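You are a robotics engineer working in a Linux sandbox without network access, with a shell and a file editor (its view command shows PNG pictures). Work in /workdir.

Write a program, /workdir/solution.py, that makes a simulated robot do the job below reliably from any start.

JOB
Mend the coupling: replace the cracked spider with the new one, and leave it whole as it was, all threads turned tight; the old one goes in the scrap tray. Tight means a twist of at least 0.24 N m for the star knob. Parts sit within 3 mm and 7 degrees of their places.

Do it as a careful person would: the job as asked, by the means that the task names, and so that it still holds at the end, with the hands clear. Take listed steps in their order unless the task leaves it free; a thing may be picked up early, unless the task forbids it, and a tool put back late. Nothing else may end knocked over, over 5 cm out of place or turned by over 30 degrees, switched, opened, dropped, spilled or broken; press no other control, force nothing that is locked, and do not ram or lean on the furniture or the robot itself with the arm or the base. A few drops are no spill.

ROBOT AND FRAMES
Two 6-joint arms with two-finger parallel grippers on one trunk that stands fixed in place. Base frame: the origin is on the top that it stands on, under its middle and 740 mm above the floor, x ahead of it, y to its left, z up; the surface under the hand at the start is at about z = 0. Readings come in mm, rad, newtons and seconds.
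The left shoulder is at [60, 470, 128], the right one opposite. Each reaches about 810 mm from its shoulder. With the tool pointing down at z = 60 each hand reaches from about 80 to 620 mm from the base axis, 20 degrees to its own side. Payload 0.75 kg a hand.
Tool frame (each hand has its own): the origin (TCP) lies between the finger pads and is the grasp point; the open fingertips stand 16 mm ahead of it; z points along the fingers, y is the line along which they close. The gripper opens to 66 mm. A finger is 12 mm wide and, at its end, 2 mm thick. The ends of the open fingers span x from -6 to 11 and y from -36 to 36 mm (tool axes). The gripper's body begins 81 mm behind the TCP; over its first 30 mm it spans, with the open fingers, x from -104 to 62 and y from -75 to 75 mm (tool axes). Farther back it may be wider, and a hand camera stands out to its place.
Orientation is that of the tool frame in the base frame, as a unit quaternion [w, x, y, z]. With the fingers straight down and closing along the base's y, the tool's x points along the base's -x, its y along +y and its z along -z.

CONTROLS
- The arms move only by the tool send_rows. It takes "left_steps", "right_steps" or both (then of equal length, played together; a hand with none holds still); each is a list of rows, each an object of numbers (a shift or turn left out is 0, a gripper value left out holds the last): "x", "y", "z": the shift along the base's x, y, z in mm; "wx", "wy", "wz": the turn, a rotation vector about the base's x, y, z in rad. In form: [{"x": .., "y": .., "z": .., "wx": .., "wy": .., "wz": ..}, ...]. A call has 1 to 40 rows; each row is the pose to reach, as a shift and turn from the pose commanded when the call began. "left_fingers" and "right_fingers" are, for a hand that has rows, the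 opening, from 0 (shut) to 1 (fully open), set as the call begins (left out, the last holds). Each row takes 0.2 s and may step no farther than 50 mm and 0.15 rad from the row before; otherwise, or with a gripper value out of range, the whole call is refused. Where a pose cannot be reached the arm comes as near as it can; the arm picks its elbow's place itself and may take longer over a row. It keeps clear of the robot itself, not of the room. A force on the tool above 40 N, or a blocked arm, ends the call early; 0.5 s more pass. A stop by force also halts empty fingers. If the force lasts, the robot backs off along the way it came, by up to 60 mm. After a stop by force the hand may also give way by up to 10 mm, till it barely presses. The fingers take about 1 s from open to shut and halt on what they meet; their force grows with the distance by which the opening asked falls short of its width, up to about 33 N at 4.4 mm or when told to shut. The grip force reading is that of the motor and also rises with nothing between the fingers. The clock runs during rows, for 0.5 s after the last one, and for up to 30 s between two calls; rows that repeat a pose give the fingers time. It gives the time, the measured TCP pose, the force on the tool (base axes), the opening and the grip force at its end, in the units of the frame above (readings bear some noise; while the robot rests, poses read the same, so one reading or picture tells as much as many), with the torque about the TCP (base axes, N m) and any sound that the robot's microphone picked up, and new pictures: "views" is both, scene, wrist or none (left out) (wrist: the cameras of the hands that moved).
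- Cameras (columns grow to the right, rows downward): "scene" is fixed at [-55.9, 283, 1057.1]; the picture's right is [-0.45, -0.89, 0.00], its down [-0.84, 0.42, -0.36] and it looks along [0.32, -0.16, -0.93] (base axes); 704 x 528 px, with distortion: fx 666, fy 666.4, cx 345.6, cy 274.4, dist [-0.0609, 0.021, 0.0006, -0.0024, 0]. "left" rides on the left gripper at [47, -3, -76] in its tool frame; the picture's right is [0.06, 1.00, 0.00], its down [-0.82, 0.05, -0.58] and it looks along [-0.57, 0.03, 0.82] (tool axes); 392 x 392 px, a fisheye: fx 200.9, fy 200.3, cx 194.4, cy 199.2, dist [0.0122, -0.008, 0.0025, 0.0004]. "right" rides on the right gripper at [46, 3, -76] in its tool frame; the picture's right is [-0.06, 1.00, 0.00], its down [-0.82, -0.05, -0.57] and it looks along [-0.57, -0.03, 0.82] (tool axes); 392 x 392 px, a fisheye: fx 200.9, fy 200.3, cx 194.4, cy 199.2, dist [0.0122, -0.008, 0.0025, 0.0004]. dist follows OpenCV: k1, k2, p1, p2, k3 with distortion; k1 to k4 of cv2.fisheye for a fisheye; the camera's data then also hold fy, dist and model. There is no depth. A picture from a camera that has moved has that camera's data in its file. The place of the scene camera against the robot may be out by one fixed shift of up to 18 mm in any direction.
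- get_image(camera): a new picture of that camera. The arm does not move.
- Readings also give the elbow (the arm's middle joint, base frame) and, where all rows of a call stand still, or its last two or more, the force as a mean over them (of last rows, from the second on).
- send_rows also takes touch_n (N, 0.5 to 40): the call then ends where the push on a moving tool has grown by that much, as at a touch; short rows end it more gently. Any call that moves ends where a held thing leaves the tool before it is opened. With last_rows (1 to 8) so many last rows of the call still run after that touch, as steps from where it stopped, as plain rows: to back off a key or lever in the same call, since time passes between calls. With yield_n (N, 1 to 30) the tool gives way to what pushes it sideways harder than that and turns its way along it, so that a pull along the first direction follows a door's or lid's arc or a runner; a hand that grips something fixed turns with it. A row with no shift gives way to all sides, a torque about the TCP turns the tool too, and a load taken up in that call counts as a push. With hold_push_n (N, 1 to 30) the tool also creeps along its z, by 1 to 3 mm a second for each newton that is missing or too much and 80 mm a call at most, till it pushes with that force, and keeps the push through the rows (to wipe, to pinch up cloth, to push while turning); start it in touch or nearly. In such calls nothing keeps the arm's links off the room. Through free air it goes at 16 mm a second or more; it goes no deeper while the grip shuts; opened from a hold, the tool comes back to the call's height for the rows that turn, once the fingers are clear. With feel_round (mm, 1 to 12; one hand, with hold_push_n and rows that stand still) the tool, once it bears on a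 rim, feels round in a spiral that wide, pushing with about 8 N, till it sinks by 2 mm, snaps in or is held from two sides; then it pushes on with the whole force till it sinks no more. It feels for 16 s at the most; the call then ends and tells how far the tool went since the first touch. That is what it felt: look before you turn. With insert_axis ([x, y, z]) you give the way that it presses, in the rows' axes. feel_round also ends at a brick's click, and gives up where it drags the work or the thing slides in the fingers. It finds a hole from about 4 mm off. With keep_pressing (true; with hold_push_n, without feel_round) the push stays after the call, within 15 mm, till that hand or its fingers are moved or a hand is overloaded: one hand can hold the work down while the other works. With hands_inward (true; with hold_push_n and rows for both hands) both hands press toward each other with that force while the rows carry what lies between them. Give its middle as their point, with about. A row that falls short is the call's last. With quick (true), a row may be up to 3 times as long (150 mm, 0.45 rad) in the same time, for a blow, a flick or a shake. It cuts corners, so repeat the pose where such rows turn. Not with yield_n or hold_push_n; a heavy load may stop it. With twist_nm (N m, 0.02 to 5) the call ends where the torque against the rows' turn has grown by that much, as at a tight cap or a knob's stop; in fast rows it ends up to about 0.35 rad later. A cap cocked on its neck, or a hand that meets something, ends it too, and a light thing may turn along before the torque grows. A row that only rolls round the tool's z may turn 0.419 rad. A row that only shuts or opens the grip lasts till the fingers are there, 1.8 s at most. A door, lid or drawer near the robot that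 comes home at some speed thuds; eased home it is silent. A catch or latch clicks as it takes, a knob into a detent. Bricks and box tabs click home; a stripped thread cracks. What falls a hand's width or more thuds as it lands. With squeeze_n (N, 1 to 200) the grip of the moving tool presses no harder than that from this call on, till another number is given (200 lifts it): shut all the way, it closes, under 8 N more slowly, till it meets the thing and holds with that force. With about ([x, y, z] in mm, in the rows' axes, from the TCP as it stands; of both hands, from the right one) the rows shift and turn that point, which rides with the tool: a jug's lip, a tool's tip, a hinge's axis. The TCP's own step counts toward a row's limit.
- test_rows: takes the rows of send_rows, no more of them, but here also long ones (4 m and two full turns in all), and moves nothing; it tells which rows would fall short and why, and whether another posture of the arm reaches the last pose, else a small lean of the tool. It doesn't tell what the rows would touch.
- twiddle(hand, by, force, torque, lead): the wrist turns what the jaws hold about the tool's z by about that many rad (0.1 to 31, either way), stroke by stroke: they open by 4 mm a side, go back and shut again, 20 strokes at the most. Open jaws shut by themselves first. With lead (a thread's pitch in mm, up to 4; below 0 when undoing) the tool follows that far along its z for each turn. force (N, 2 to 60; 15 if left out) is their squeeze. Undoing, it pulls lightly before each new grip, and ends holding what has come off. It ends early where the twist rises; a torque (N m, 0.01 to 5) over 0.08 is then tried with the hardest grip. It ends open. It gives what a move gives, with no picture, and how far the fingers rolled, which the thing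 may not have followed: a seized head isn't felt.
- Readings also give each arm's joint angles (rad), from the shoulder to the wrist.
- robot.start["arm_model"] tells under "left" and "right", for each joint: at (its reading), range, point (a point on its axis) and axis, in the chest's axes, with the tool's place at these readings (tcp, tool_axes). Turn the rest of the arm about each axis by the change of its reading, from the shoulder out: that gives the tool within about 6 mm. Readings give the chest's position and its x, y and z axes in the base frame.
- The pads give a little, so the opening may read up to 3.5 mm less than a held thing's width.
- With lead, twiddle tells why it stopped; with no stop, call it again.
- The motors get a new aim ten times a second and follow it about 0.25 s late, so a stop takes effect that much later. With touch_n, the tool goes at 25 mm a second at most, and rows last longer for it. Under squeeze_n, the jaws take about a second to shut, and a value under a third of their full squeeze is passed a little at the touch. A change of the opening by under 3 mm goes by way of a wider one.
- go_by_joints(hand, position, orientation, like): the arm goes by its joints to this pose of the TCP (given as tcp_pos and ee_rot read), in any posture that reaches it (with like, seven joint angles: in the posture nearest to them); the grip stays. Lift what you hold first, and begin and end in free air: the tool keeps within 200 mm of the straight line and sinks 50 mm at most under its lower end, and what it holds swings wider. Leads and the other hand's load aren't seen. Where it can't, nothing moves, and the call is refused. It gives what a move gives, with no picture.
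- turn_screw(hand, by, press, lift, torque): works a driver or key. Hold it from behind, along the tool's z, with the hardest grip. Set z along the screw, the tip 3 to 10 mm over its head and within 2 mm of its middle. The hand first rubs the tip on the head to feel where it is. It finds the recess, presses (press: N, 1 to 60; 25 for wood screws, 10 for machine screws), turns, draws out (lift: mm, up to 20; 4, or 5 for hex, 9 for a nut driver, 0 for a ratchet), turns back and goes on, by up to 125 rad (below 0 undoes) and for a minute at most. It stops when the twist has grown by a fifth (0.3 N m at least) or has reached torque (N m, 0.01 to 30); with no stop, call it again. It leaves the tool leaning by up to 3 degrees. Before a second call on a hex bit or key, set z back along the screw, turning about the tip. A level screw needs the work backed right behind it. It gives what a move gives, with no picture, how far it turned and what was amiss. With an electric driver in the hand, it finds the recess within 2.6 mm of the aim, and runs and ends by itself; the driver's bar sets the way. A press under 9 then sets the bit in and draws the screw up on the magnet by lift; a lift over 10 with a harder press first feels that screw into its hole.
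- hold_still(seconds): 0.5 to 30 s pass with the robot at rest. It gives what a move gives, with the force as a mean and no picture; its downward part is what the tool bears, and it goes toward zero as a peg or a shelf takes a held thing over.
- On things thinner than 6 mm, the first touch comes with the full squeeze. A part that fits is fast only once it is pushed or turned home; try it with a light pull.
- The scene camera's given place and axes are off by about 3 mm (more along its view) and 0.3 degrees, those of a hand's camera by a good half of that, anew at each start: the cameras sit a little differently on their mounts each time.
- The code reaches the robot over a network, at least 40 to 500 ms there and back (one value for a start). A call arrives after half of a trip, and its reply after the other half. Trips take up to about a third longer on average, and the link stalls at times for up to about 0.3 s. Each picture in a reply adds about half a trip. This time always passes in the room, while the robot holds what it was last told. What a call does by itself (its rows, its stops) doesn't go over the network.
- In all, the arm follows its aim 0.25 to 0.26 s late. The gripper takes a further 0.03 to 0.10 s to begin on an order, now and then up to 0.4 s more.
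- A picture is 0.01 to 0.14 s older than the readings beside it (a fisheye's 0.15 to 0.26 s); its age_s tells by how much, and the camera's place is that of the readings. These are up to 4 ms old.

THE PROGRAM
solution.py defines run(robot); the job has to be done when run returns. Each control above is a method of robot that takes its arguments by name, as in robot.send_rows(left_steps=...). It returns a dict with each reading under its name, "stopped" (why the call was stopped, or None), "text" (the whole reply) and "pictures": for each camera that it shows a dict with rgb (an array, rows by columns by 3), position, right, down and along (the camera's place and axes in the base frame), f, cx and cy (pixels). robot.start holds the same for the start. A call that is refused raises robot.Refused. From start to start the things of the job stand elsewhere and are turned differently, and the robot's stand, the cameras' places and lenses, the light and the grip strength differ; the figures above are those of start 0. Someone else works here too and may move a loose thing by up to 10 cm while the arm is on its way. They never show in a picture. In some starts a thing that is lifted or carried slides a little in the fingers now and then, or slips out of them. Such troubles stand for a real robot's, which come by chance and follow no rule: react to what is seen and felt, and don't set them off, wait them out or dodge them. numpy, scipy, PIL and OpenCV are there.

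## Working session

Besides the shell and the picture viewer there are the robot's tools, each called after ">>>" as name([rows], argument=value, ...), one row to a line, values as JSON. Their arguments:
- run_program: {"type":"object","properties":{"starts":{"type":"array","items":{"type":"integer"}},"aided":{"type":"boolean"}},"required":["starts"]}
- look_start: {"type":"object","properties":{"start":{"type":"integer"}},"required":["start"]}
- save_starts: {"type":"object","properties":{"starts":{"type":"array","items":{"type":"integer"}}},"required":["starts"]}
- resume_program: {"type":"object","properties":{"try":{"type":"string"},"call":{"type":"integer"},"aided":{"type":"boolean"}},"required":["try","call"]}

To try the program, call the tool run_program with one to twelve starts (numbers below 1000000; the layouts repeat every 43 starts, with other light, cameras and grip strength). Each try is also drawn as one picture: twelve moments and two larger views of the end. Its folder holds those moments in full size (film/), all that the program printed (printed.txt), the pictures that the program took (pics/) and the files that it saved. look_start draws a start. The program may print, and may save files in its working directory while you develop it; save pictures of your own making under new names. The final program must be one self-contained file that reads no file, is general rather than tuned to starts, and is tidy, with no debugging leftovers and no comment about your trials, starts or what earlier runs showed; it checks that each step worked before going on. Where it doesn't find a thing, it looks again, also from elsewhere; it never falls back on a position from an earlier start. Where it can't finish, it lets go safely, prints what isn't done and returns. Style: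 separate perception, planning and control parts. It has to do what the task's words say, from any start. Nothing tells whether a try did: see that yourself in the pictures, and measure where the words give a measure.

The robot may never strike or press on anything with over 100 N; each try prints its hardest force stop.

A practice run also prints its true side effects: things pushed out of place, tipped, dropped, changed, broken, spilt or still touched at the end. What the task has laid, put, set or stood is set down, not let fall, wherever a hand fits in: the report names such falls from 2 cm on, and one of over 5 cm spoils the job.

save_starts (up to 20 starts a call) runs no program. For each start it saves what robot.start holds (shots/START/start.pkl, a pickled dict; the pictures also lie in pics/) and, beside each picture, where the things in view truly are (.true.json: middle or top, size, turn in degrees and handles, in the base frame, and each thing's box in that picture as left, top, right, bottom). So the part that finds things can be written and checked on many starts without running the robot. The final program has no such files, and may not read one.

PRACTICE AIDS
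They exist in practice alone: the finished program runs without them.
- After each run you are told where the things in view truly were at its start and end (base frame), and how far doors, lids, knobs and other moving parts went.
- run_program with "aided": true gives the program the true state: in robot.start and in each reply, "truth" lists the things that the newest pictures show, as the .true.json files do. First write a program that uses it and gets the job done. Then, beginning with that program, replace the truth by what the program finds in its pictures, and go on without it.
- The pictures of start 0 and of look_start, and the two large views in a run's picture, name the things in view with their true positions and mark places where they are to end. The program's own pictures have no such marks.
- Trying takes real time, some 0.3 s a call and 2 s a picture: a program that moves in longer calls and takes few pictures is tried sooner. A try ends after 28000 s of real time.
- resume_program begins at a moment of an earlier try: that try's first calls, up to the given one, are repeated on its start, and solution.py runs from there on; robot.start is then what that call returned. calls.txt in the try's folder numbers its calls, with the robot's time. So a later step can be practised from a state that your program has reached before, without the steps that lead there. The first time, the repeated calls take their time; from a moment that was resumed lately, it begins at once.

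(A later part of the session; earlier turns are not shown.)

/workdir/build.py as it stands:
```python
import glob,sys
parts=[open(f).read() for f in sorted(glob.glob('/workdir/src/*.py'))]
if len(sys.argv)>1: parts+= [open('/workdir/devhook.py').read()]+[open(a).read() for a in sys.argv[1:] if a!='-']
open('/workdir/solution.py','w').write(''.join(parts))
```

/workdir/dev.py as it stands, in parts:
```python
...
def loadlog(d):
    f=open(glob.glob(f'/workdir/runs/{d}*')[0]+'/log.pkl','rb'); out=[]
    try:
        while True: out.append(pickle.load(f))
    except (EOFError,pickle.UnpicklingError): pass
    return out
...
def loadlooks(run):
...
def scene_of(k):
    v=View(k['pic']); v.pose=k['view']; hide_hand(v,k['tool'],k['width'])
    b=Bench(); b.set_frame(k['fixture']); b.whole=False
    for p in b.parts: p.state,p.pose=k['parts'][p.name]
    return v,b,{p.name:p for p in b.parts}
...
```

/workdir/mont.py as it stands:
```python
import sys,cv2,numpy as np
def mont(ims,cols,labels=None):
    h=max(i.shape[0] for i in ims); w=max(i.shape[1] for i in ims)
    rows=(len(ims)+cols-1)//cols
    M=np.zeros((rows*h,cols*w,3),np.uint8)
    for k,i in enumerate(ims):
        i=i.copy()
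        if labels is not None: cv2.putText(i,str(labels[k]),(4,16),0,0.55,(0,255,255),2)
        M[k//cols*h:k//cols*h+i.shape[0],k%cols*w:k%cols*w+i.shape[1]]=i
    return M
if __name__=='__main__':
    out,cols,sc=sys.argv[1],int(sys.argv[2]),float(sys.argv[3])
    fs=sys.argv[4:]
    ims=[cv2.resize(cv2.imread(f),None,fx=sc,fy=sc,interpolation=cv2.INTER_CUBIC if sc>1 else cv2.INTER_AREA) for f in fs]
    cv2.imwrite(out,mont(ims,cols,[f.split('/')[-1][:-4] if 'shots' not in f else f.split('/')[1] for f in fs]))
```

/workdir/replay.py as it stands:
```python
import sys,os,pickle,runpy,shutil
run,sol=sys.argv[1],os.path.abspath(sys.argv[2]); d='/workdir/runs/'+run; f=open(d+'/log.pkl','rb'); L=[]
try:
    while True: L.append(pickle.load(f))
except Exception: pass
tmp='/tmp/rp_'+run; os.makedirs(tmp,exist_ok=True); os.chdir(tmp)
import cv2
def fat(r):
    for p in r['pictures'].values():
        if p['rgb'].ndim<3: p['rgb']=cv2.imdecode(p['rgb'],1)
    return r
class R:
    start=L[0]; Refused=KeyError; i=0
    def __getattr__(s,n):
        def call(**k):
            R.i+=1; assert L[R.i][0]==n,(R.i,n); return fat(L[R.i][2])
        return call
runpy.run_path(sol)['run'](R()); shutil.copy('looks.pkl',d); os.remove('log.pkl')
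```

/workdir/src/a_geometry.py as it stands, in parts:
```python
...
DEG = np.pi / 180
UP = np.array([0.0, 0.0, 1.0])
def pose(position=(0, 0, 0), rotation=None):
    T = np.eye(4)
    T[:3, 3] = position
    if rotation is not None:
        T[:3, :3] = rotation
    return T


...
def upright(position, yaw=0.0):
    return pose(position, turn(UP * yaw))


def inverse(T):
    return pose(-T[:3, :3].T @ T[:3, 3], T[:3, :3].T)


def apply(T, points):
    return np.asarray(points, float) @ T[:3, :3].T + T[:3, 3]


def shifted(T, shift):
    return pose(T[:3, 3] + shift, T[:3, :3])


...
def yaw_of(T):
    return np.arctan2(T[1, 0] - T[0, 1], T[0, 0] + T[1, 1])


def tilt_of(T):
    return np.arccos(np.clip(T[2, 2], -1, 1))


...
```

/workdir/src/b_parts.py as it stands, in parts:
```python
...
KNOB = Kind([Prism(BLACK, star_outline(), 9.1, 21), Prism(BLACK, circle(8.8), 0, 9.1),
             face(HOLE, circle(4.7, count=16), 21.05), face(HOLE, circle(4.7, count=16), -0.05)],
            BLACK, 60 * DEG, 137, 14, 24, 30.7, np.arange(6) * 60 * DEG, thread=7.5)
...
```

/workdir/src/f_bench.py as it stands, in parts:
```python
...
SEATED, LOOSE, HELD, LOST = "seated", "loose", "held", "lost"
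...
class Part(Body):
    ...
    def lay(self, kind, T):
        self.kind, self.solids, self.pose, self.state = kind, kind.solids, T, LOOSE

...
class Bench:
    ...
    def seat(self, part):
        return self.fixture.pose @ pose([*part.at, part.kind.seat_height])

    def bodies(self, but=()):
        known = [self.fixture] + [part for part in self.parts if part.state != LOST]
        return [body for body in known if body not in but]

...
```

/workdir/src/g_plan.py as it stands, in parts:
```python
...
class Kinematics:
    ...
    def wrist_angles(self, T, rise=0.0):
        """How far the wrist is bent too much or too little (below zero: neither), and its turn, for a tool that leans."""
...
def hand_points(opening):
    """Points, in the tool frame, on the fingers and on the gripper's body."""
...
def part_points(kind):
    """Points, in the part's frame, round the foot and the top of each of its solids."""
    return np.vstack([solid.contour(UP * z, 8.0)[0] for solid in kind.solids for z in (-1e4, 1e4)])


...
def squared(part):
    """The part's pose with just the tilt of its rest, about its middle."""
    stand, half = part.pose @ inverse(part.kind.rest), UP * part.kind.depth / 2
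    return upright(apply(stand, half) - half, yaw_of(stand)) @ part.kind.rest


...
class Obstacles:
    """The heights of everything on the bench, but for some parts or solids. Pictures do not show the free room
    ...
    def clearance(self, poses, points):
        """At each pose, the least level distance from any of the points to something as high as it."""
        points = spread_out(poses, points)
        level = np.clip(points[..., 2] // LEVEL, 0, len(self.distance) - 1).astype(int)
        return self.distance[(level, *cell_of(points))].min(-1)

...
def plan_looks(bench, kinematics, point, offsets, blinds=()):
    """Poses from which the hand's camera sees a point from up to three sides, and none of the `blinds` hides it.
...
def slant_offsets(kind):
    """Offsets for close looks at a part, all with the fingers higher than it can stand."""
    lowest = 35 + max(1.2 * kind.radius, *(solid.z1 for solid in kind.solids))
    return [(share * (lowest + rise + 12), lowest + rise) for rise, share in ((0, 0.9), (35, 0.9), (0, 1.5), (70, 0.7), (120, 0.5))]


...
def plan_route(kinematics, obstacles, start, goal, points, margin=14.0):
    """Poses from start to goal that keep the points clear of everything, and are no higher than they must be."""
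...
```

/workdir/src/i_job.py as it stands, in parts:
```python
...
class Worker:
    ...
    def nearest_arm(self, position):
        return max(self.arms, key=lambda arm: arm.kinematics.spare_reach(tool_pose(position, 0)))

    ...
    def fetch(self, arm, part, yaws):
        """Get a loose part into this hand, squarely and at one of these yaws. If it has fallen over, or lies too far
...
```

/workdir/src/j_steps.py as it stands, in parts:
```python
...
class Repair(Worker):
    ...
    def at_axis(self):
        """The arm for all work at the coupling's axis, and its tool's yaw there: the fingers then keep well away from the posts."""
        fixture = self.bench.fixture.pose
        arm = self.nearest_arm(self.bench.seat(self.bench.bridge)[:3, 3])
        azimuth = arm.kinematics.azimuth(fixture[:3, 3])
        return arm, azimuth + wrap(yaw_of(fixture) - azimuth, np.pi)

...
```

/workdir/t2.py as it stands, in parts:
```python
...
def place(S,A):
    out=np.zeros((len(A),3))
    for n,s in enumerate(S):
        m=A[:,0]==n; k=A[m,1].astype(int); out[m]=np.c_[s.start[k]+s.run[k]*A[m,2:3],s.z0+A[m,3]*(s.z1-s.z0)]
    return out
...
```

```bash
cd /workdir; sed -i "s/; shutil.copy('looks.pkl',d); os.remove('log.pkl')/; os.remove('log.pkl')/" replay.py; cp solution.py /tmp/exp.py; python3 build.py -; cp solution.py /tmp/plain.py; cp /tmp/exp.py solution.py; for r in 019_start39 019_start2 017_start35; do (timeout 500 python3 replay.py $r /tmp/plain.py; grep -E "STEP|MISHAP|FAILED|HUNT|identify|lies|fetch|Error|line " /tmp/rp_$r/trace.txt | cut -c1-150 | tail -14) > /tmp/o_$r.txt 2>&1 & done; wait; cat /tmp/o_01*.txt
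```

```text
line 16, in call
    R.i+=1; assert L[R.i][0]==n,(R.i,n); return fat(L[R.i][2])
                   ^^^^^^^^^^^^
AssertionError: (138, 'go_by_joints')

  File "/tmp/plain.py", line 2027, in run
  File "/tmp/plain.py", line 1988, in run
  File "/tmp/plain.py", line 1973, in attempt
  File "/tmp/plain.py", line 1843, in take_off
  File "/tmp/plain.py", line 1819, in unscrew
  File "/tmp/plain.py", line 1795, in reach_for_knob
  File "/tmp/plain.py", line 1620, in reach_for
  File "/tmp/plain.py", line 1575, in travel
  File "/tmp/plain.py", line 1583, in route
  File "/tmp/plain.py", line 1281, in resync
  File "/tmp/plain.py", line 1233, in call
  File "/tmp/plain.py", line 2012, in call
  File "/workdir/replay.py", line 16, in call
AssertionError: (138, 'go_by_joints')
"/tmp/plain.py", line 1252, in shot
    picture = self.reply["pictures"][self.side]
              ~~~~~~~~~~~~~~~~~~~~~~^^^^^^^^^^^
KeyError: 'right'

[169] FAILED Traceback (most recent call last):
  File "/tmp/plain.py", line 2027, in run
  File "/tmp/plain.py", line 1988, in run
  File "/tmp/plain.py", line 1973, in attempt
  File "/tmp/plain.py", line 1839, in take_off
  File "/tmp/plain.py", line 1554, in hunt
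  File "/tmp/plain.py", line 1547, in find
  File "/tmp/plain.py", line 1528, in inspect
    if not self.bench.identify([self.look_from(arm, tool) for tool in looks], part):
  File "/tmp/plain.py", line 1508, in look_from
  File "/tmp/plain.py", line 2021, in look
  File "/tmp/plain.py", line 1480, in look
  File "/tmp/plain.py", line 1252, in shot
KeyError: 'right'
 "/tmp/plain.py", line 1252, in shot
    picture = self.reply["pictures"][self.side]
              ~~~~~~~~~~~~~~~~~~~~~~^^^^^^^^^^^
KeyError: 'left'

  File "/tmp/plain.py", line 2027, in run
  File "/tmp/plain.py", line 1988, in run
  File "/tmp/plain.py", line 1973, in attempt
  File "/tmp/plain.py", line 1879, in fit
    self.fetch(arm, part, yaw - yaw_of(seat) + np.arange(0, 2 * np.pi - 0.1, part.standing.symmetry))
  File "/tmp/plain.py", line 1709, in fetch
  File "/tmp/plain.py", line 1654, in pick_up
  File "/tmp/plain.py", line 1624, in reach_for
  File "/tmp/plain.py", line 1616, in watch
  File "/tmp/plain.py", line 1563, in sight
  File "/tmp/plain.py", line 2021, in look
  File "/tmp/plain.py", line 1480, in look
  File "/tmp/plain.py", line 1252, in shot
KeyError: 'left'
```

```bash
cd /workdir; cat > t28.py <<'E'
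from dev import *
import dev, multiprocessing as mp
dev.TRACE=lambda *a:None
class Rob:
    Refused=KeyError
def one(job):
    run,seed=job
    rng=np.random.default_rng(seed); cv2.setNumThreads(1)
    K=loadlooks(run); start=loadlog(run)[0]
    ks=[k for k in K if k['parts']['upper hub'][0]=='loose' and k['parts']['cracked spider'][0]=='loose']
    k=ks[0]; g=[x for x in K if x['ground'] is not None and x['call']<=k['call']][-1]['ground']
    out=[]
    for trial in range(4):
        r=Rob(); r.start=start; W=Repair(r); v,b,P=scene_of(k); W.bench=b; b.ground.height=g.astype(float)
        part=P['upper hub'] if trial<2 else P['right star knob']
        kind=part.kinds[1:][rng.integers(len(part.kinds)-1)]
        O=Obstacles(b,[part])
        while True:
            T=upright([*(b.fixture.pose[:2,3]+rng.normal(0,130,2)),0],rng.uniform(0,6.3))@kind.rest
            if O.clearance(T,part_points(kind))>2 and T[0,3]>30: break
        part.lay(kind,T); log=[f'{run[9:]} {part.name[-4:]} {tilt_of(T)/DEG:.0f} at {(T[:2,3]-b.fixture.pose[:2,3]).round()} looks {len(plan_looks(b,W.nearest_arm(part.middle).kinematics,part.middle,slant_offsets(part.standing),b.bodies([part])))}:']
        def pick_up(arm,part,hold):
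            arm.part,arm.grip,part.state=part,inverse(hold),HELD; log.append(f'{arm.side[0]}{180-tilt_of(squared(part)@hold)/DEG:.0f}')
            W.at=shifted(squared(part)@hold,UP*20)
        def travel(arm,goal,opening=None):
            pts=np.vstack([hand_points(50),apply(arm.grip,part_points(arm.part.kind))])
            R=plan_route(arm.kinematics,Obstacles(b),W.at,goal,pts); s=arm.kinematics.wrist_angles(np.array(R))[0].max()
            if s>0.02: log.append(f'STRAIN{s:.2f}')
        def lower(arm,place):
            kk=min(part.kinds,key=lambda q:abs(tilt_of(q.rest)-tilt_of(place))); arm.part=None
            if kk.fallen: place=upright([*apply(place,kk.solids[0].centre)[:2],0],np.arctan2(place[1,2],place[0,2]) if tilt_of(place)<3 else yaw_of(place@inverse(kk.rest)))@kk.rest
            part.lay(kk,place); log.append(f'>{tilt_of(place)/DEG:.0f}')
        W.pick_up,W.travel,W.lower,W.look=pick_up,travel,lower,lambda arm:None; b.unexpected=lambda *a:[]
        t=time.time()
        try:
            arm=W.at_axis()[0] if trial<2 else W.nearest_arm(b.seat(part)[:3,3]+UP*60)
            W.fetch(arm,part,np.arange(3)*120*DEG if trial<2 else KNOB.grip_yaws)
        except Failure as e: log.append('FAIL '+str(e))
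        out.append(' '.join(log)+f' ({time.time()-t:.0f}s)')
    return out
if __name__=='__main__':
    runs=[d[5:] for d in sorted(glob.glob('runs/019_*'))]
    with mp.Pool(6) as p:
        for o in p.imap(one,[(r,i+int(sys.argv[1])) for i,r in enumerate(runs)]): print('\n'.join(o))
E
nproc; time python3 t28.py 0
```

```text
2multiprocessing.pool.RemoteTraceback: 
"""
Traceback (most recent call last):
  File "/workdir/t28.py", line 17, in one
    O=Obstacles(b,[part])
  File "/workdir/src/g_plan.py", line 144, in __init__
    self.height[ndimage.binary_dilation(shadow(body.corners()), iterations=3)] = 0
    ~~~~~~~~~~~^^^^^^^^^^^^^^^^^^^^^^^^^^^^^^^^^^^^^^^^^^^^^^^^^^^^^^^^^^^^^^^
IndexError: boolean index did not match indexed array along axis 0; size of axis is 190 but size of corresponding boolean axis is 205
"""

The above exception was the direct cause of the following exception:

Traceback (most recent call last):
  File "/workdir/t28.py", line 44, in <module>
    for o in p.imap(one,[(r,i+int(sys.argv[1])) for i,r in enumerate(runs)]): print('\n'.join(o))
             ~~~~~~^^^^^^^^^^^^^^^^^^^^^^^^^^^^^^^^^^^^^^^^^^^^^^^^^^^^^^^^^
IndexError: boolean index did not match indexed array along axis 0; size of axis is 190 but size of corresponding boolean axis is 205

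real	0m1.861s
user	0m2.773s
sys	0m0.551s
```

```bash
cd /workdir; sed -i 's/b.ground.height=g.astype(float)/b.ground.height[:len(g)]=g/; s/Pool(6)/Pool(2)/' t28.py; time python3 t28.py 0
```

```text
0  hub 114 at [103. -83.] looks 2: r0 >90 r42 >0 r0 >0 l0 (2s)
0  hub 114 at [ -38. -181.] looks 3: r28 STRAIN0.05 >90 r42 >0 r0 >0 l0 (2s)
0 knob 50 at [  38. -139.] looks 3: r28 >50 r0 >0 r0 (3s)
0 knob 180 at [  46. -157.] looks 3: r0 >180 r42 >90 r0 STRAIN0.04 >50 r0 >0 r0 (5s)
10  hub 90 at [85. 50.] looks 3: r12 >90 r42 >0 r0 (2s)
10  hub 114 at [107.  77.] looks 2: l0 >90 l42 >0 l0 >0 r0 (3s)
10 knob 50 at [ 133. -341.] looks 1: r12 >50 r12 >0 r0 (3s)
10 knob 90 at [ 39. 286.] looks 3: l0 >50 l0 STRAIN0.06 >0 l0 >0 r0 (3s)
2  hub 114 at [112.  54.] looks 3: l0 >90 l42 >0 l0 >0 r0 (2s)
2  hub 90 at [-88.  77.] looks 3: l12 >90 l42 >0 l0 >0 r0 (2s)
2 knob 180 at [-79.  16.] looks 3: r20 >180 r42 STRAIN0.02 >90 r0 STRAIN0.03 >50 r0 >0 r0 (5s)
2 knob 180 at [109.  24.] looks 3: r12 >180 r42 >180 r42 >180 r42 >180 r42 >180 r42 >180 r42 >180 r42 >180 r42 >180 r42 >180 FAIL the right star knob could not be brought within reach (21s)
39  hub 114 at [-107. -132.] looks 3: r12 >90 r42 >0 r0 >0 r0 >0 r0 >0 r0 >0 r0 >0 r0 >0 r0 >0 r0 >0 FAIL the upper hub could not be brought within reach (6s)
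39  hub 90 at [-145.  -28.] looks 2: l12 >90 l42 >0 l0 >0 r0 (3s)
39 knob 180 at [ 133. -125.] looks 1: r28 >180 r42 >90 r12 STRAIN0.16 >50 r0 >0 r0 (4s)
39 knob 50 at [-148.   11.] looks 2: l0 >0 l0 >0 r0 (2s)
4  hub 114 at [-41. 206.] looks 2: l0 >90 l42 >0 l0 (2s)
4  hub 114 at [-220.   19.] looks 2: l28 >90 l42 >0 l0 (2s)
4 knob 90 at [-221.   40.] looks 2: l0 >50 l0 >0 l0 (2s)
4 knob 50 at [202.  52.] looks 2: FAIL neither hand can get at the right star knob (0s)
41  hub 114 at [  -2. -132.] looks 3: r35 STRAIN0.10 >90 r42 >0 r0 >0 l0 (2s)
41  hub 114 at [-122.   -2.] looks 2: l20 >90 l42 >0 l0 >0 l0 (2s)
41 knob 180 at [ -52. -142.] looks 3: r28 >180 r42 >90 r0 STRAIN0.04 >50 r0 >0 r0 (5s)
41 knob 50 at [  40. -148.] looks 3: r20 >50 r12 >0 r0 (3s)
42  hub 90 at [ 248. -348.] looks 3: r0 >90 r42 >0 r0 >0 l0 (2s)
42  hub 114 at [-155.    1.] looks 2: l20 >90 l42 >0 l0 (2s)
42 knob 180 at [ 85. 195.] looks 2: l0 >180 l42 >90 l0 >50 l12 >0 l0 >0 r0 (4s)
42 knob 50 at [-121.   46.] looks 3: l0 >0 r0 (1s)
5  hub 114 at [ -80. -130.] looks 3: l12 >90 l42 >0 l0 (1s)
5  hub 114 at [195. -68.] looks 0: l20 >90 l42 >0 l0 (1s)
5 knob 180 at [ -59. -247.] looks 3: r0 >180 r42 >90 r0 >50 r0 >0 r0 >0 l0 (5s)
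5 knob 50 at [-231.  -23.] looks 2: l12 >50 l12 >0 l0 (1s)
6  hub 114 at [137. 122.] looks 2: l12 >90 l42 >0 l0 >0 l12 >0 l12 >0 l12 >0 l12 >0 l12 >0 l12 >0 l12 >0 FAIL the upper hub could not be brought within reach (5s)
6  hub 90 at [ 13. 202.] looks 3: l12 >90 l42 >0 l0 >0 l12 >0 r0 (4s)
6 knob 90 at [ 199. -127.] looks 1: FAIL neither hand can get at the right star knob (0s)
6 knob 90 at [-23. 181.] looks 3: l0 >50 l0 >0 l0 >0 r0 (4s)
7  hub 90 at [-78. 159.] looks 3: l12 >90 l42 STRAIN0.04 >0 l0 >0 r0 (3s)
7  hub 114 at [199. -31.] looks 1: r20 >90 r42 >0 r0 (2s)
7 knob 180 at [305. -12.] looks 0: r42 >180 r42 >180 r42 >180 r42 >180 r42 >180 r42 >180 r42 >180 r42 >180 r42 >180 r42 >180 FAIL the right star knob could not be brought within reach (15s)
7 knob 180 at [ 105. -116.] looks 3: r0 >180 r42 >90 r12 >50 r0 >0 r0 (4s)
8  hub 114 at [91. 67.] looks 2: l12 STRAIN0.05 >90 l42 >0 l0 >0 l0 >0 l0 >0 l0 >0 l0 >0 l0 >0 l0 >0 l0 >0 FAIL the upper hub could not be brought within reach (6s)
8  hub 114 at [ -26. -118.] looks 3: r42 >90 r42 >0 r0 >0 l0 (2s)
8 knob 180 at [ 84. -17.] looks 1: l12 STRAIN0.05 >180 l42 >90 l0 >50 l0 >0 l0 >0 r0 (4s)
8 knob 50 at [-49. 122.] looks 3: FAIL neither hand can get at the right star knob (0s)
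9  hub 90 at [  83. -136.] looks 3: r28 >90 r42 >0 r0 (2s)
9  hub 90 at [-114.  -39.] looks 3: r42 >0 r0 (1s)
9 knob 180 at [-97.  50.] looks 3: l42 STRAIN0.03 >90 l12 STRAIN0.05 >50 l0 >0 l0 >0 r0 (5s)
9 knob 180 at [ 32. 143.] looks 2: l35 STRAIN0.09 >180 l42 >90 l28 >90 l0 >50 l0 >0 l0 >0 r0 (9s)
real	1m35.755s
user	2m53.595s
sys	0m3.026s
```

```bash
cd /workdir && ls && wc -l src/*.py
```

```text
__pycache__
ba.py
bak
build.py
crop.py
dev.py
dev0.py
devhook.py
e1.py
e2.py
e3.py
e4.py
e5.py
e6.py
e7.py
ed.py
exp1.py
exp2.py
exp3.py
exp4.py
exp5.py
exp6.py
exp7.py
exp8.py
exp_common.py
fallen.pkl
kin0.py
mont.py
old_f_arm.py
pics
poses009.pkl
poses009b.pkl
replay.py
runs
shots
slides.py
solution.py
src
start0
summ.py
t1.py
t10.py
t11.py
t12.py
t13.py
t14.py
t15.py
t16.py
t17.py
t18.py
t19.py
t2.py
t20.py
t21.py
t22.py
t23.py
t24.py
t25.py
t26.py
t27.py
t28.py
t3.py
t4.py
t5.py
t6.py
t7.py
t8.py
t9.py
tr.sh
v
   186 src/a_geometry.py
    93 src/b_parts.py
   219 src/c_edges.py
    62 src/d_hand.py
    91 src/e_find.py
   251 src/f_bench.py
   285 src/g_plan.py
   188 src/h_arm.py
   387 src/i_job.py
   232 src/j_steps.py
  1994 total
```

```bash
cd /workdir && cat src/a_geometry.py src/b_parts.py
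```

```text
import contextlib
import copy
import itertools
from dataclasses import dataclass, field, replace
from functools import partial
from operator import itemgetter

import cv2
import numpy as np
from scipy import linalg, ndimage
from scipy.spatial.transform import Rotation

# ======================================================================================
# Geometry. Lengths are in mm and angles in rad; a pose is a 4 x 4 matrix.
# ======================================================================================

DEG = np.pi / 180
UP = np.array([0.0, 0.0, 1.0])


def pose(position=(0, 0, 0), rotation=None):
    T = np.eye(4)
    T[:3, 3] = position
    if rotation is not None:
        T[:3, :3] = rotation
    return T


def turn(vector):
    return Rotation.from_rotvec(vector).as_matrix()


def turn_vector(rotation):
    return Rotation.from_matrix(rotation).as_rotvec()


def upright(position, yaw=0.0):
    return pose(position, turn(UP * yaw))


def inverse(T):
    return pose(-T[:3, :3].T @ T[:3, 3], T[:3, :3].T)


def apply(T, points):
    return np.asarray(points, float) @ T[:3, :3].T + T[:3, 3]


def shifted(T, shift):
    return pose(T[:3, 3] + shift, T[:3, :3])


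def nudged(T, step):
    """T shifted by step[:3] and turned about its own origin by step[3:], in the outer frame's axes."""
    return pose(T[:3, 3] + step[:3], turn(step[3:6]) @ T[:3, :3])


def difference(T, reference):
    """The step that nudges reference into T."""
    return np.r_[T[:3, 3] - reference[:3, 3], turn_vector(T[:3, :3] @ reference[:3, :3].T)]


def yaw_of(T):
    return np.arctan2(T[1, 0] - T[0, 1], T[0, 0] + T[1, 1])


def tilt_of(T):
    return np.arccos(np.clip(T[2, 2], -1, 1))


def levelled(T, z):
    return upright([T[0, 3], T[1, 3], z], yaw_of(T))


def wrap(angle, period=2 * np.pi):
    return (angle + period / 2) % period - period / 2


def heading(angle):
    return np.array([np.cos(angle), np.sin(angle)])


def norm(vectors):
    return np.linalg.norm(vectors, axis=-1)


def unit(vectors):
    return vectors / np.maximum(norm(vectors), 1e-9)[..., None]


def circle(radius, centre=(0, 0), count=24):
    return heading(np.arange(count) * 2 * np.pi / count).T * radius + centre


def arc(radius, first, last, count, centre=(0, 0)):
    return heading(np.linspace(first, last, count)).T * radius + centre


def rounded_box(length, width, radius, count=4):
    x, y = length / 2 - radius, width / 2 - radius
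    corners = [(x, y), (-x, y), (-x, -y), (x, -y)]
    points = np.vstack([arc(radius, k * np.pi / 2, (k + 1) * np.pi / 2, count, c) for k, c in enumerate(corners)])
    return points[norm(points - np.roll(points, 1, 0)) > 1e-6]


def turned_2d(points, angle):
    return points @ turn(UP * angle)[:2, :2].T


class Prism:
    """An upright solid of one material: an anticlockwise outline, less its holes, from z0 to z1."""

    def __init__(self, material, outline, z0, z1, holes=(), trust=1.0):
        self.material, self.z0, self.z1, self.trust = material, z0, z1, trust
        loops = [np.asarray(outline, float)] + [np.asarray(hole, float)[::-1] for hole in holes]
        self.outline, self.holes = loops[0], holes
        self.start = np.vstack(loops)
        self.run = np.vstack([np.roll(loop, -1, 0) - loop for loop in loops])
        self.normal = unit(self.run[:, ::-1] * [1, -1])
        before = unit(np.vstack([loop - np.roll(loop, 1, 0) for loop in loops]))
        self.normal_before = before[:, ::-1] * [1, -1]
        self.centre = np.r_[(loops[0].min(0) + loops[0].max(0)) / 2, (z0 + z1) / 2]
        self.radius = np.hypot(norm(loops[0] - self.centre[:2]).max(), (z1 - z0) / 2)

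    def hit(self, eye, rays):
        """Distance along each unit ray to this solid, inf where it misses."""
        distance = np.full(len(rays), np.inf)
        offset = self.centre - eye
        near = np.flatnonzero(offset @ offset - (rays @ offset) ** 2 < self.radius ** 2)
        if len(near) == 0:
            return distance
        d, rel = rays[near], self.start - eye[:2]
        with np.errstate(divide="ignore", invalid="ignore"):
            cross = np.outer(d[:, 0], self.run[:, 1]) - np.outer(d[:, 1], self.run[:, 0])
            t = (rel[:, 0] * self.run[:, 1] - rel[:, 1] * self.run[:, 0]) / cross
            along = (np.outer(d[:, 1], rel[:, 0]) - np.outer(d[:, 0], rel[:, 1])) / cross
            crossing = (along >= 0) & (along < 1) & (t > 0)
            z = eye[2] + t * d[:, 2:]
            best = np.where(crossing & (z >= self.z0) & (z <= self.z1), t, np.inf).min(1)
            if not self.z0 <= eye[2] <= self.z1:
                cap = (np.clip(eye[2], self.z0, self.z1) - eye[2]) / d[:, 2]
                inside = (crossing & (t > cap[:, None])).sum(1) % 2 == 1
                best = np.where(inside & (cap > 0), np.minimum(best, cap), best)
        distance[near] = best
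        return distance

    def contour(self, eye, spacing):
        """Points and tangents along the edges at which the solid ends, as seen from eye."""
        rel = eye[:2] - self.start
        facing = (rel * self.normal).sum(1) > 0
        lengths = norm(self.run)
        ends = np.cumsum(lengths)
        marks = np.arange(spacing / 2, ends[-1], spacing)
        side = np.searchsorted(ends, marks)
        xy = self.start[side] + self.run[side] * (1 - (ends[side] - marks) / lengths[side])[:, None]
        tangent = np.c_[unit(self.run[side]), np.zeros(len(side))]
        points, tangents = [], []
        for z, cap_seen in ((self.z1, eye[2] > self.z1), (self.z0, eye[2] < self.z0)):
            keep = facing[side] != cap_seen
            points.append(np.c_[xy[keep], np.full(keep.sum(), z)])
            tangents.append(tangent[keep])
        heights = np.arange(self.z0 + spacing / 2, self.z1, spacing)
        for corner in self.start[facing != ((rel * self.normal_before).sum(1) > 0)]:
            points.append(np.c_[np.tile(corner, (len(heights), 1)), heights])
            tangents.append(np.tile(UP, (len(heights), 1)))
        return np.vstack(points), np.vstack(tangents)

    def moved(self, T):
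        """This solid at an upright pose."""
        outline, *holes = (turned_2d(loop, yaw_of(T)) + T[:2, 3] for loop in (self.outline, *self.holes))
        return Prism(self.material, outline, self.z0 + T[2, 3], self.z1 + T[2, 3], holes, self.trust)

    def corners(self):
        return np.vstack([np.c_[self.outline, np.full(len(self.outline), z)] for z in (self.z0, self.z1)])


FINGERS_DOWN = np.diag([-1.0, 1.0, -1.0])


def tool_pose(position, yaw, lean=0.0):
    """Fingers down, the camera looking toward `yaw`; `lean` swings the tips that way about the closing line."""
    return pose(position, turn(UP * yaw) @ turn([0, -lean, 0]) @ FINGERS_DOWN)


def tool_yaw(T):
    return np.arctan2(-T[0, 1], T[1, 1])


# ======================================================================================
# The parts. Each has its origin on its axis, at its foot; the fixture's x runs along the bridge.
# ======================================================================================

MAT, BLUE, ORANGE, STEEL, FACE, BLACK, HOLE, RED, BROWN, BRASS, MIRROR = range(11)
COLOURS = [(105, 128, 98), (85, 110, 140), (235, 140, 50), (150, 148, 140), (205, 203, 195), (50, 48, 48), (12, 11, 11),
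           (215, 50, 45), (170, 120, 65), (130, 105, 35), (80, 92, 75)]


def star_outline(lobe_at=13.4, lobe_radius=4.65, core=13.9):
    angles = np.arange(72) * 5 * DEG
    off = wrap(angles, 60 * DEG)
    chord = lobe_radius ** 2 - (lobe_at * np.sin(off)) ** 2
    radii = np.maximum(core, np.where(chord > 0, lobe_at * np.cos(off) + np.sqrt(np.abs(chord)), 0))
    return heading(angles).T * radii[:, None]


def spider_outline():
    leg = np.array([(10.2, -5.9), (11.5, -2.1), (27.5, -5.2), (28, 0), (27.5, 5.2), (11.5, 2.1)])
    return np.vstack([turned_2d(leg, (30 + 60 * k) * DEG) for k in range(6)])


def face(material, outline, z, holes=(), trust=1.0):
    return Prism(material, outline, z - 0.02, z + 0.02, holes, trust)


POST_X, STUD_TOP, PITCH = 75.0, 151.0, 1.25
POSTS = [np.array([x, 0.0]) for x in (-POST_X, POST_X)]
FIXTURE = ([Prism(BLUE, rounded_box(210.3, 119.6, 1.5, 2), 0.8, 7), Prism(BLUE, rounded_box(88, 74, 6), 7, 55, trust=0),
            Prism(STEEL, circle(25.8, count=36), 55, 75), Prism(STEEL, circle(25), 75, 89, trust=0)]
           + [Prism(FACE, circle(6.4, (x, y), 12), 7, 12.5) for x in (-90.8, 90.8) for y in (-45.4, 45.4)]
           + [solid for at in POSTS for solid in (
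               Prism(STEEL, circle(9.1, at), 7, 124.9, trust=0), face(FACE, circle(9.1, at), 125),
               Prism(STEEL, circle(3.95, at, 16), 125, STUD_TOP - 0.1, trust=0.5), face(FACE, circle(3.45, at, 16), STUD_TOP))])


@dataclass(eq=False)
class Kind:
    """A sort of loose part, as it rests on the mat, and how the hand holds it."""
    solids: list
    colour: int
    symmetry: float       # the least turn that leaves it the same
    seat_height: float    # of its foot in the fixture
    entry: float          # how far above its seat it first meets the fixture
    grip_height: float    # of the TCP over its foot
    grip_width: float
    grip_yaws: np.ndarray
    play: float = 0.0     # the turn that its seat leaves it
    thread: float = 0.0   # how far above its seat its thread takes
    rest: np.ndarray = field(default_factory=lambda: np.eye(4))   # its pose over the point of the mat under its middle

    @property
    def radius(self):
        return max(norm(solid.outline).max() for solid in self.solids)

    @property
    def depth(self):
        """The height of its first solid, which is the one that is gripped."""
        return apply(self.rest, self.solids[0].corners())[:, 2].max()

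    @property
    def fallen(self):
        return tilt_of(self.rest) > 0

    def tipped(self, tilt, solids, width, spin=0.0):
        """The same part, fallen over toward x. The fingers then close along y."""
        T = pose(rotation=turn([0, tilt, 0]) @ turn(UP * spin)) @ pose(-solids[0].centre)
        middle = -min(apply(T, solid.corners())[:, 2].min() for solid in solids)
        lying = {} if tilt > 179 * DEG else dict(symmetry=2 * np.pi, grip_yaws=np.array([0, np.pi]))
        return replace(self, solids=solids, rest=shifted(T, UP * middle), grip_height=max(middle + 6, 18.5), grip_width=width, **lying)


KNOB = Kind([Prism(BLACK, star_outline(), 9.1, 21), Prism(BLACK, circle(8.8), 0, 9.1),
             face(HOLE, circle(4.7, count=16), 21.05), face(HOLE, circle(4.7, count=16), -0.05)],
            BLACK, 60 * DEG, 137, 14, 24, 30.7, np.arange(6) * 60 * DEG, thread=7.5)
BRIDGE = Kind([Prism(ORANGE, rounded_box(186.1, 36.2, 18.09, 9), 0, 12, [circle(8.5)] + [circle(4.8, at, 16) for at in POSTS]),
               face(BRASS, circle(12.6), 12.05, [circle(8.5)], trust=0)],
              ORANGE, 180 * DEG, 125, 26, 19, 35.5, np.arange(2) * 180 * DEG, 0.6 * DEG)
HUB = Kind([Prism(MIRROR, circle(26, count=36), 0, 32.6, trust=0), face(STEEL, circle(26, count=36), 32.75),
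            Prism(STEEL, circle(7.3), 32.75, 70), face(STEEL, circle(6.7), 74)],
           STEEL, 120 * DEG, 77, 14, 37, 50.9, np.arange(12) * 30 * DEG, 2 * DEG)
OLD_SPIDER, NEW_SPIDER = (Kind([Prism(colour, spider_outline(), 1, 15)], colour, 60 * DEG, 75, 14, 20, 54.5, np.arange(6) * 60 * DEG, 2 * DEG)
                          for colour in (BROWN, RED))
TRAY_FLOOR = Prism(STEEL, rounded_box(124, 94, 7), 0, 4)
TRAY = Kind([Prism(STEEL, rounded_box(130, 100, 10), 0, 30, [TRAY_FLOOR.outline]), TRAY_FLOOR],
            STEEL, 180 * DEG, 0, 0, 0, 0, np.zeros(0))

JAW_HALF_ANGLE = 20   # degrees; the hub's jaws are at 60, 180 and 300
HUB_SIDE = [Prism(STEEL, circle(26, count=36), 14, 32.75), Prism(STEEL, circle(7.3), 32.75, 74), Prism(STEEL, circle(25), 0, 14, trust=0)]
FALLEN = {KNOB: [KNOB.tipped(tilt * DEG, KNOB.solids, 35.0, 30 * DEG) for tilt in (50, 90, 180)],
          HUB: [HUB.tipped(tilt * DEG, HUB_SIDE, HUB.grip_width) for tilt in (90, 114.5)]}
```

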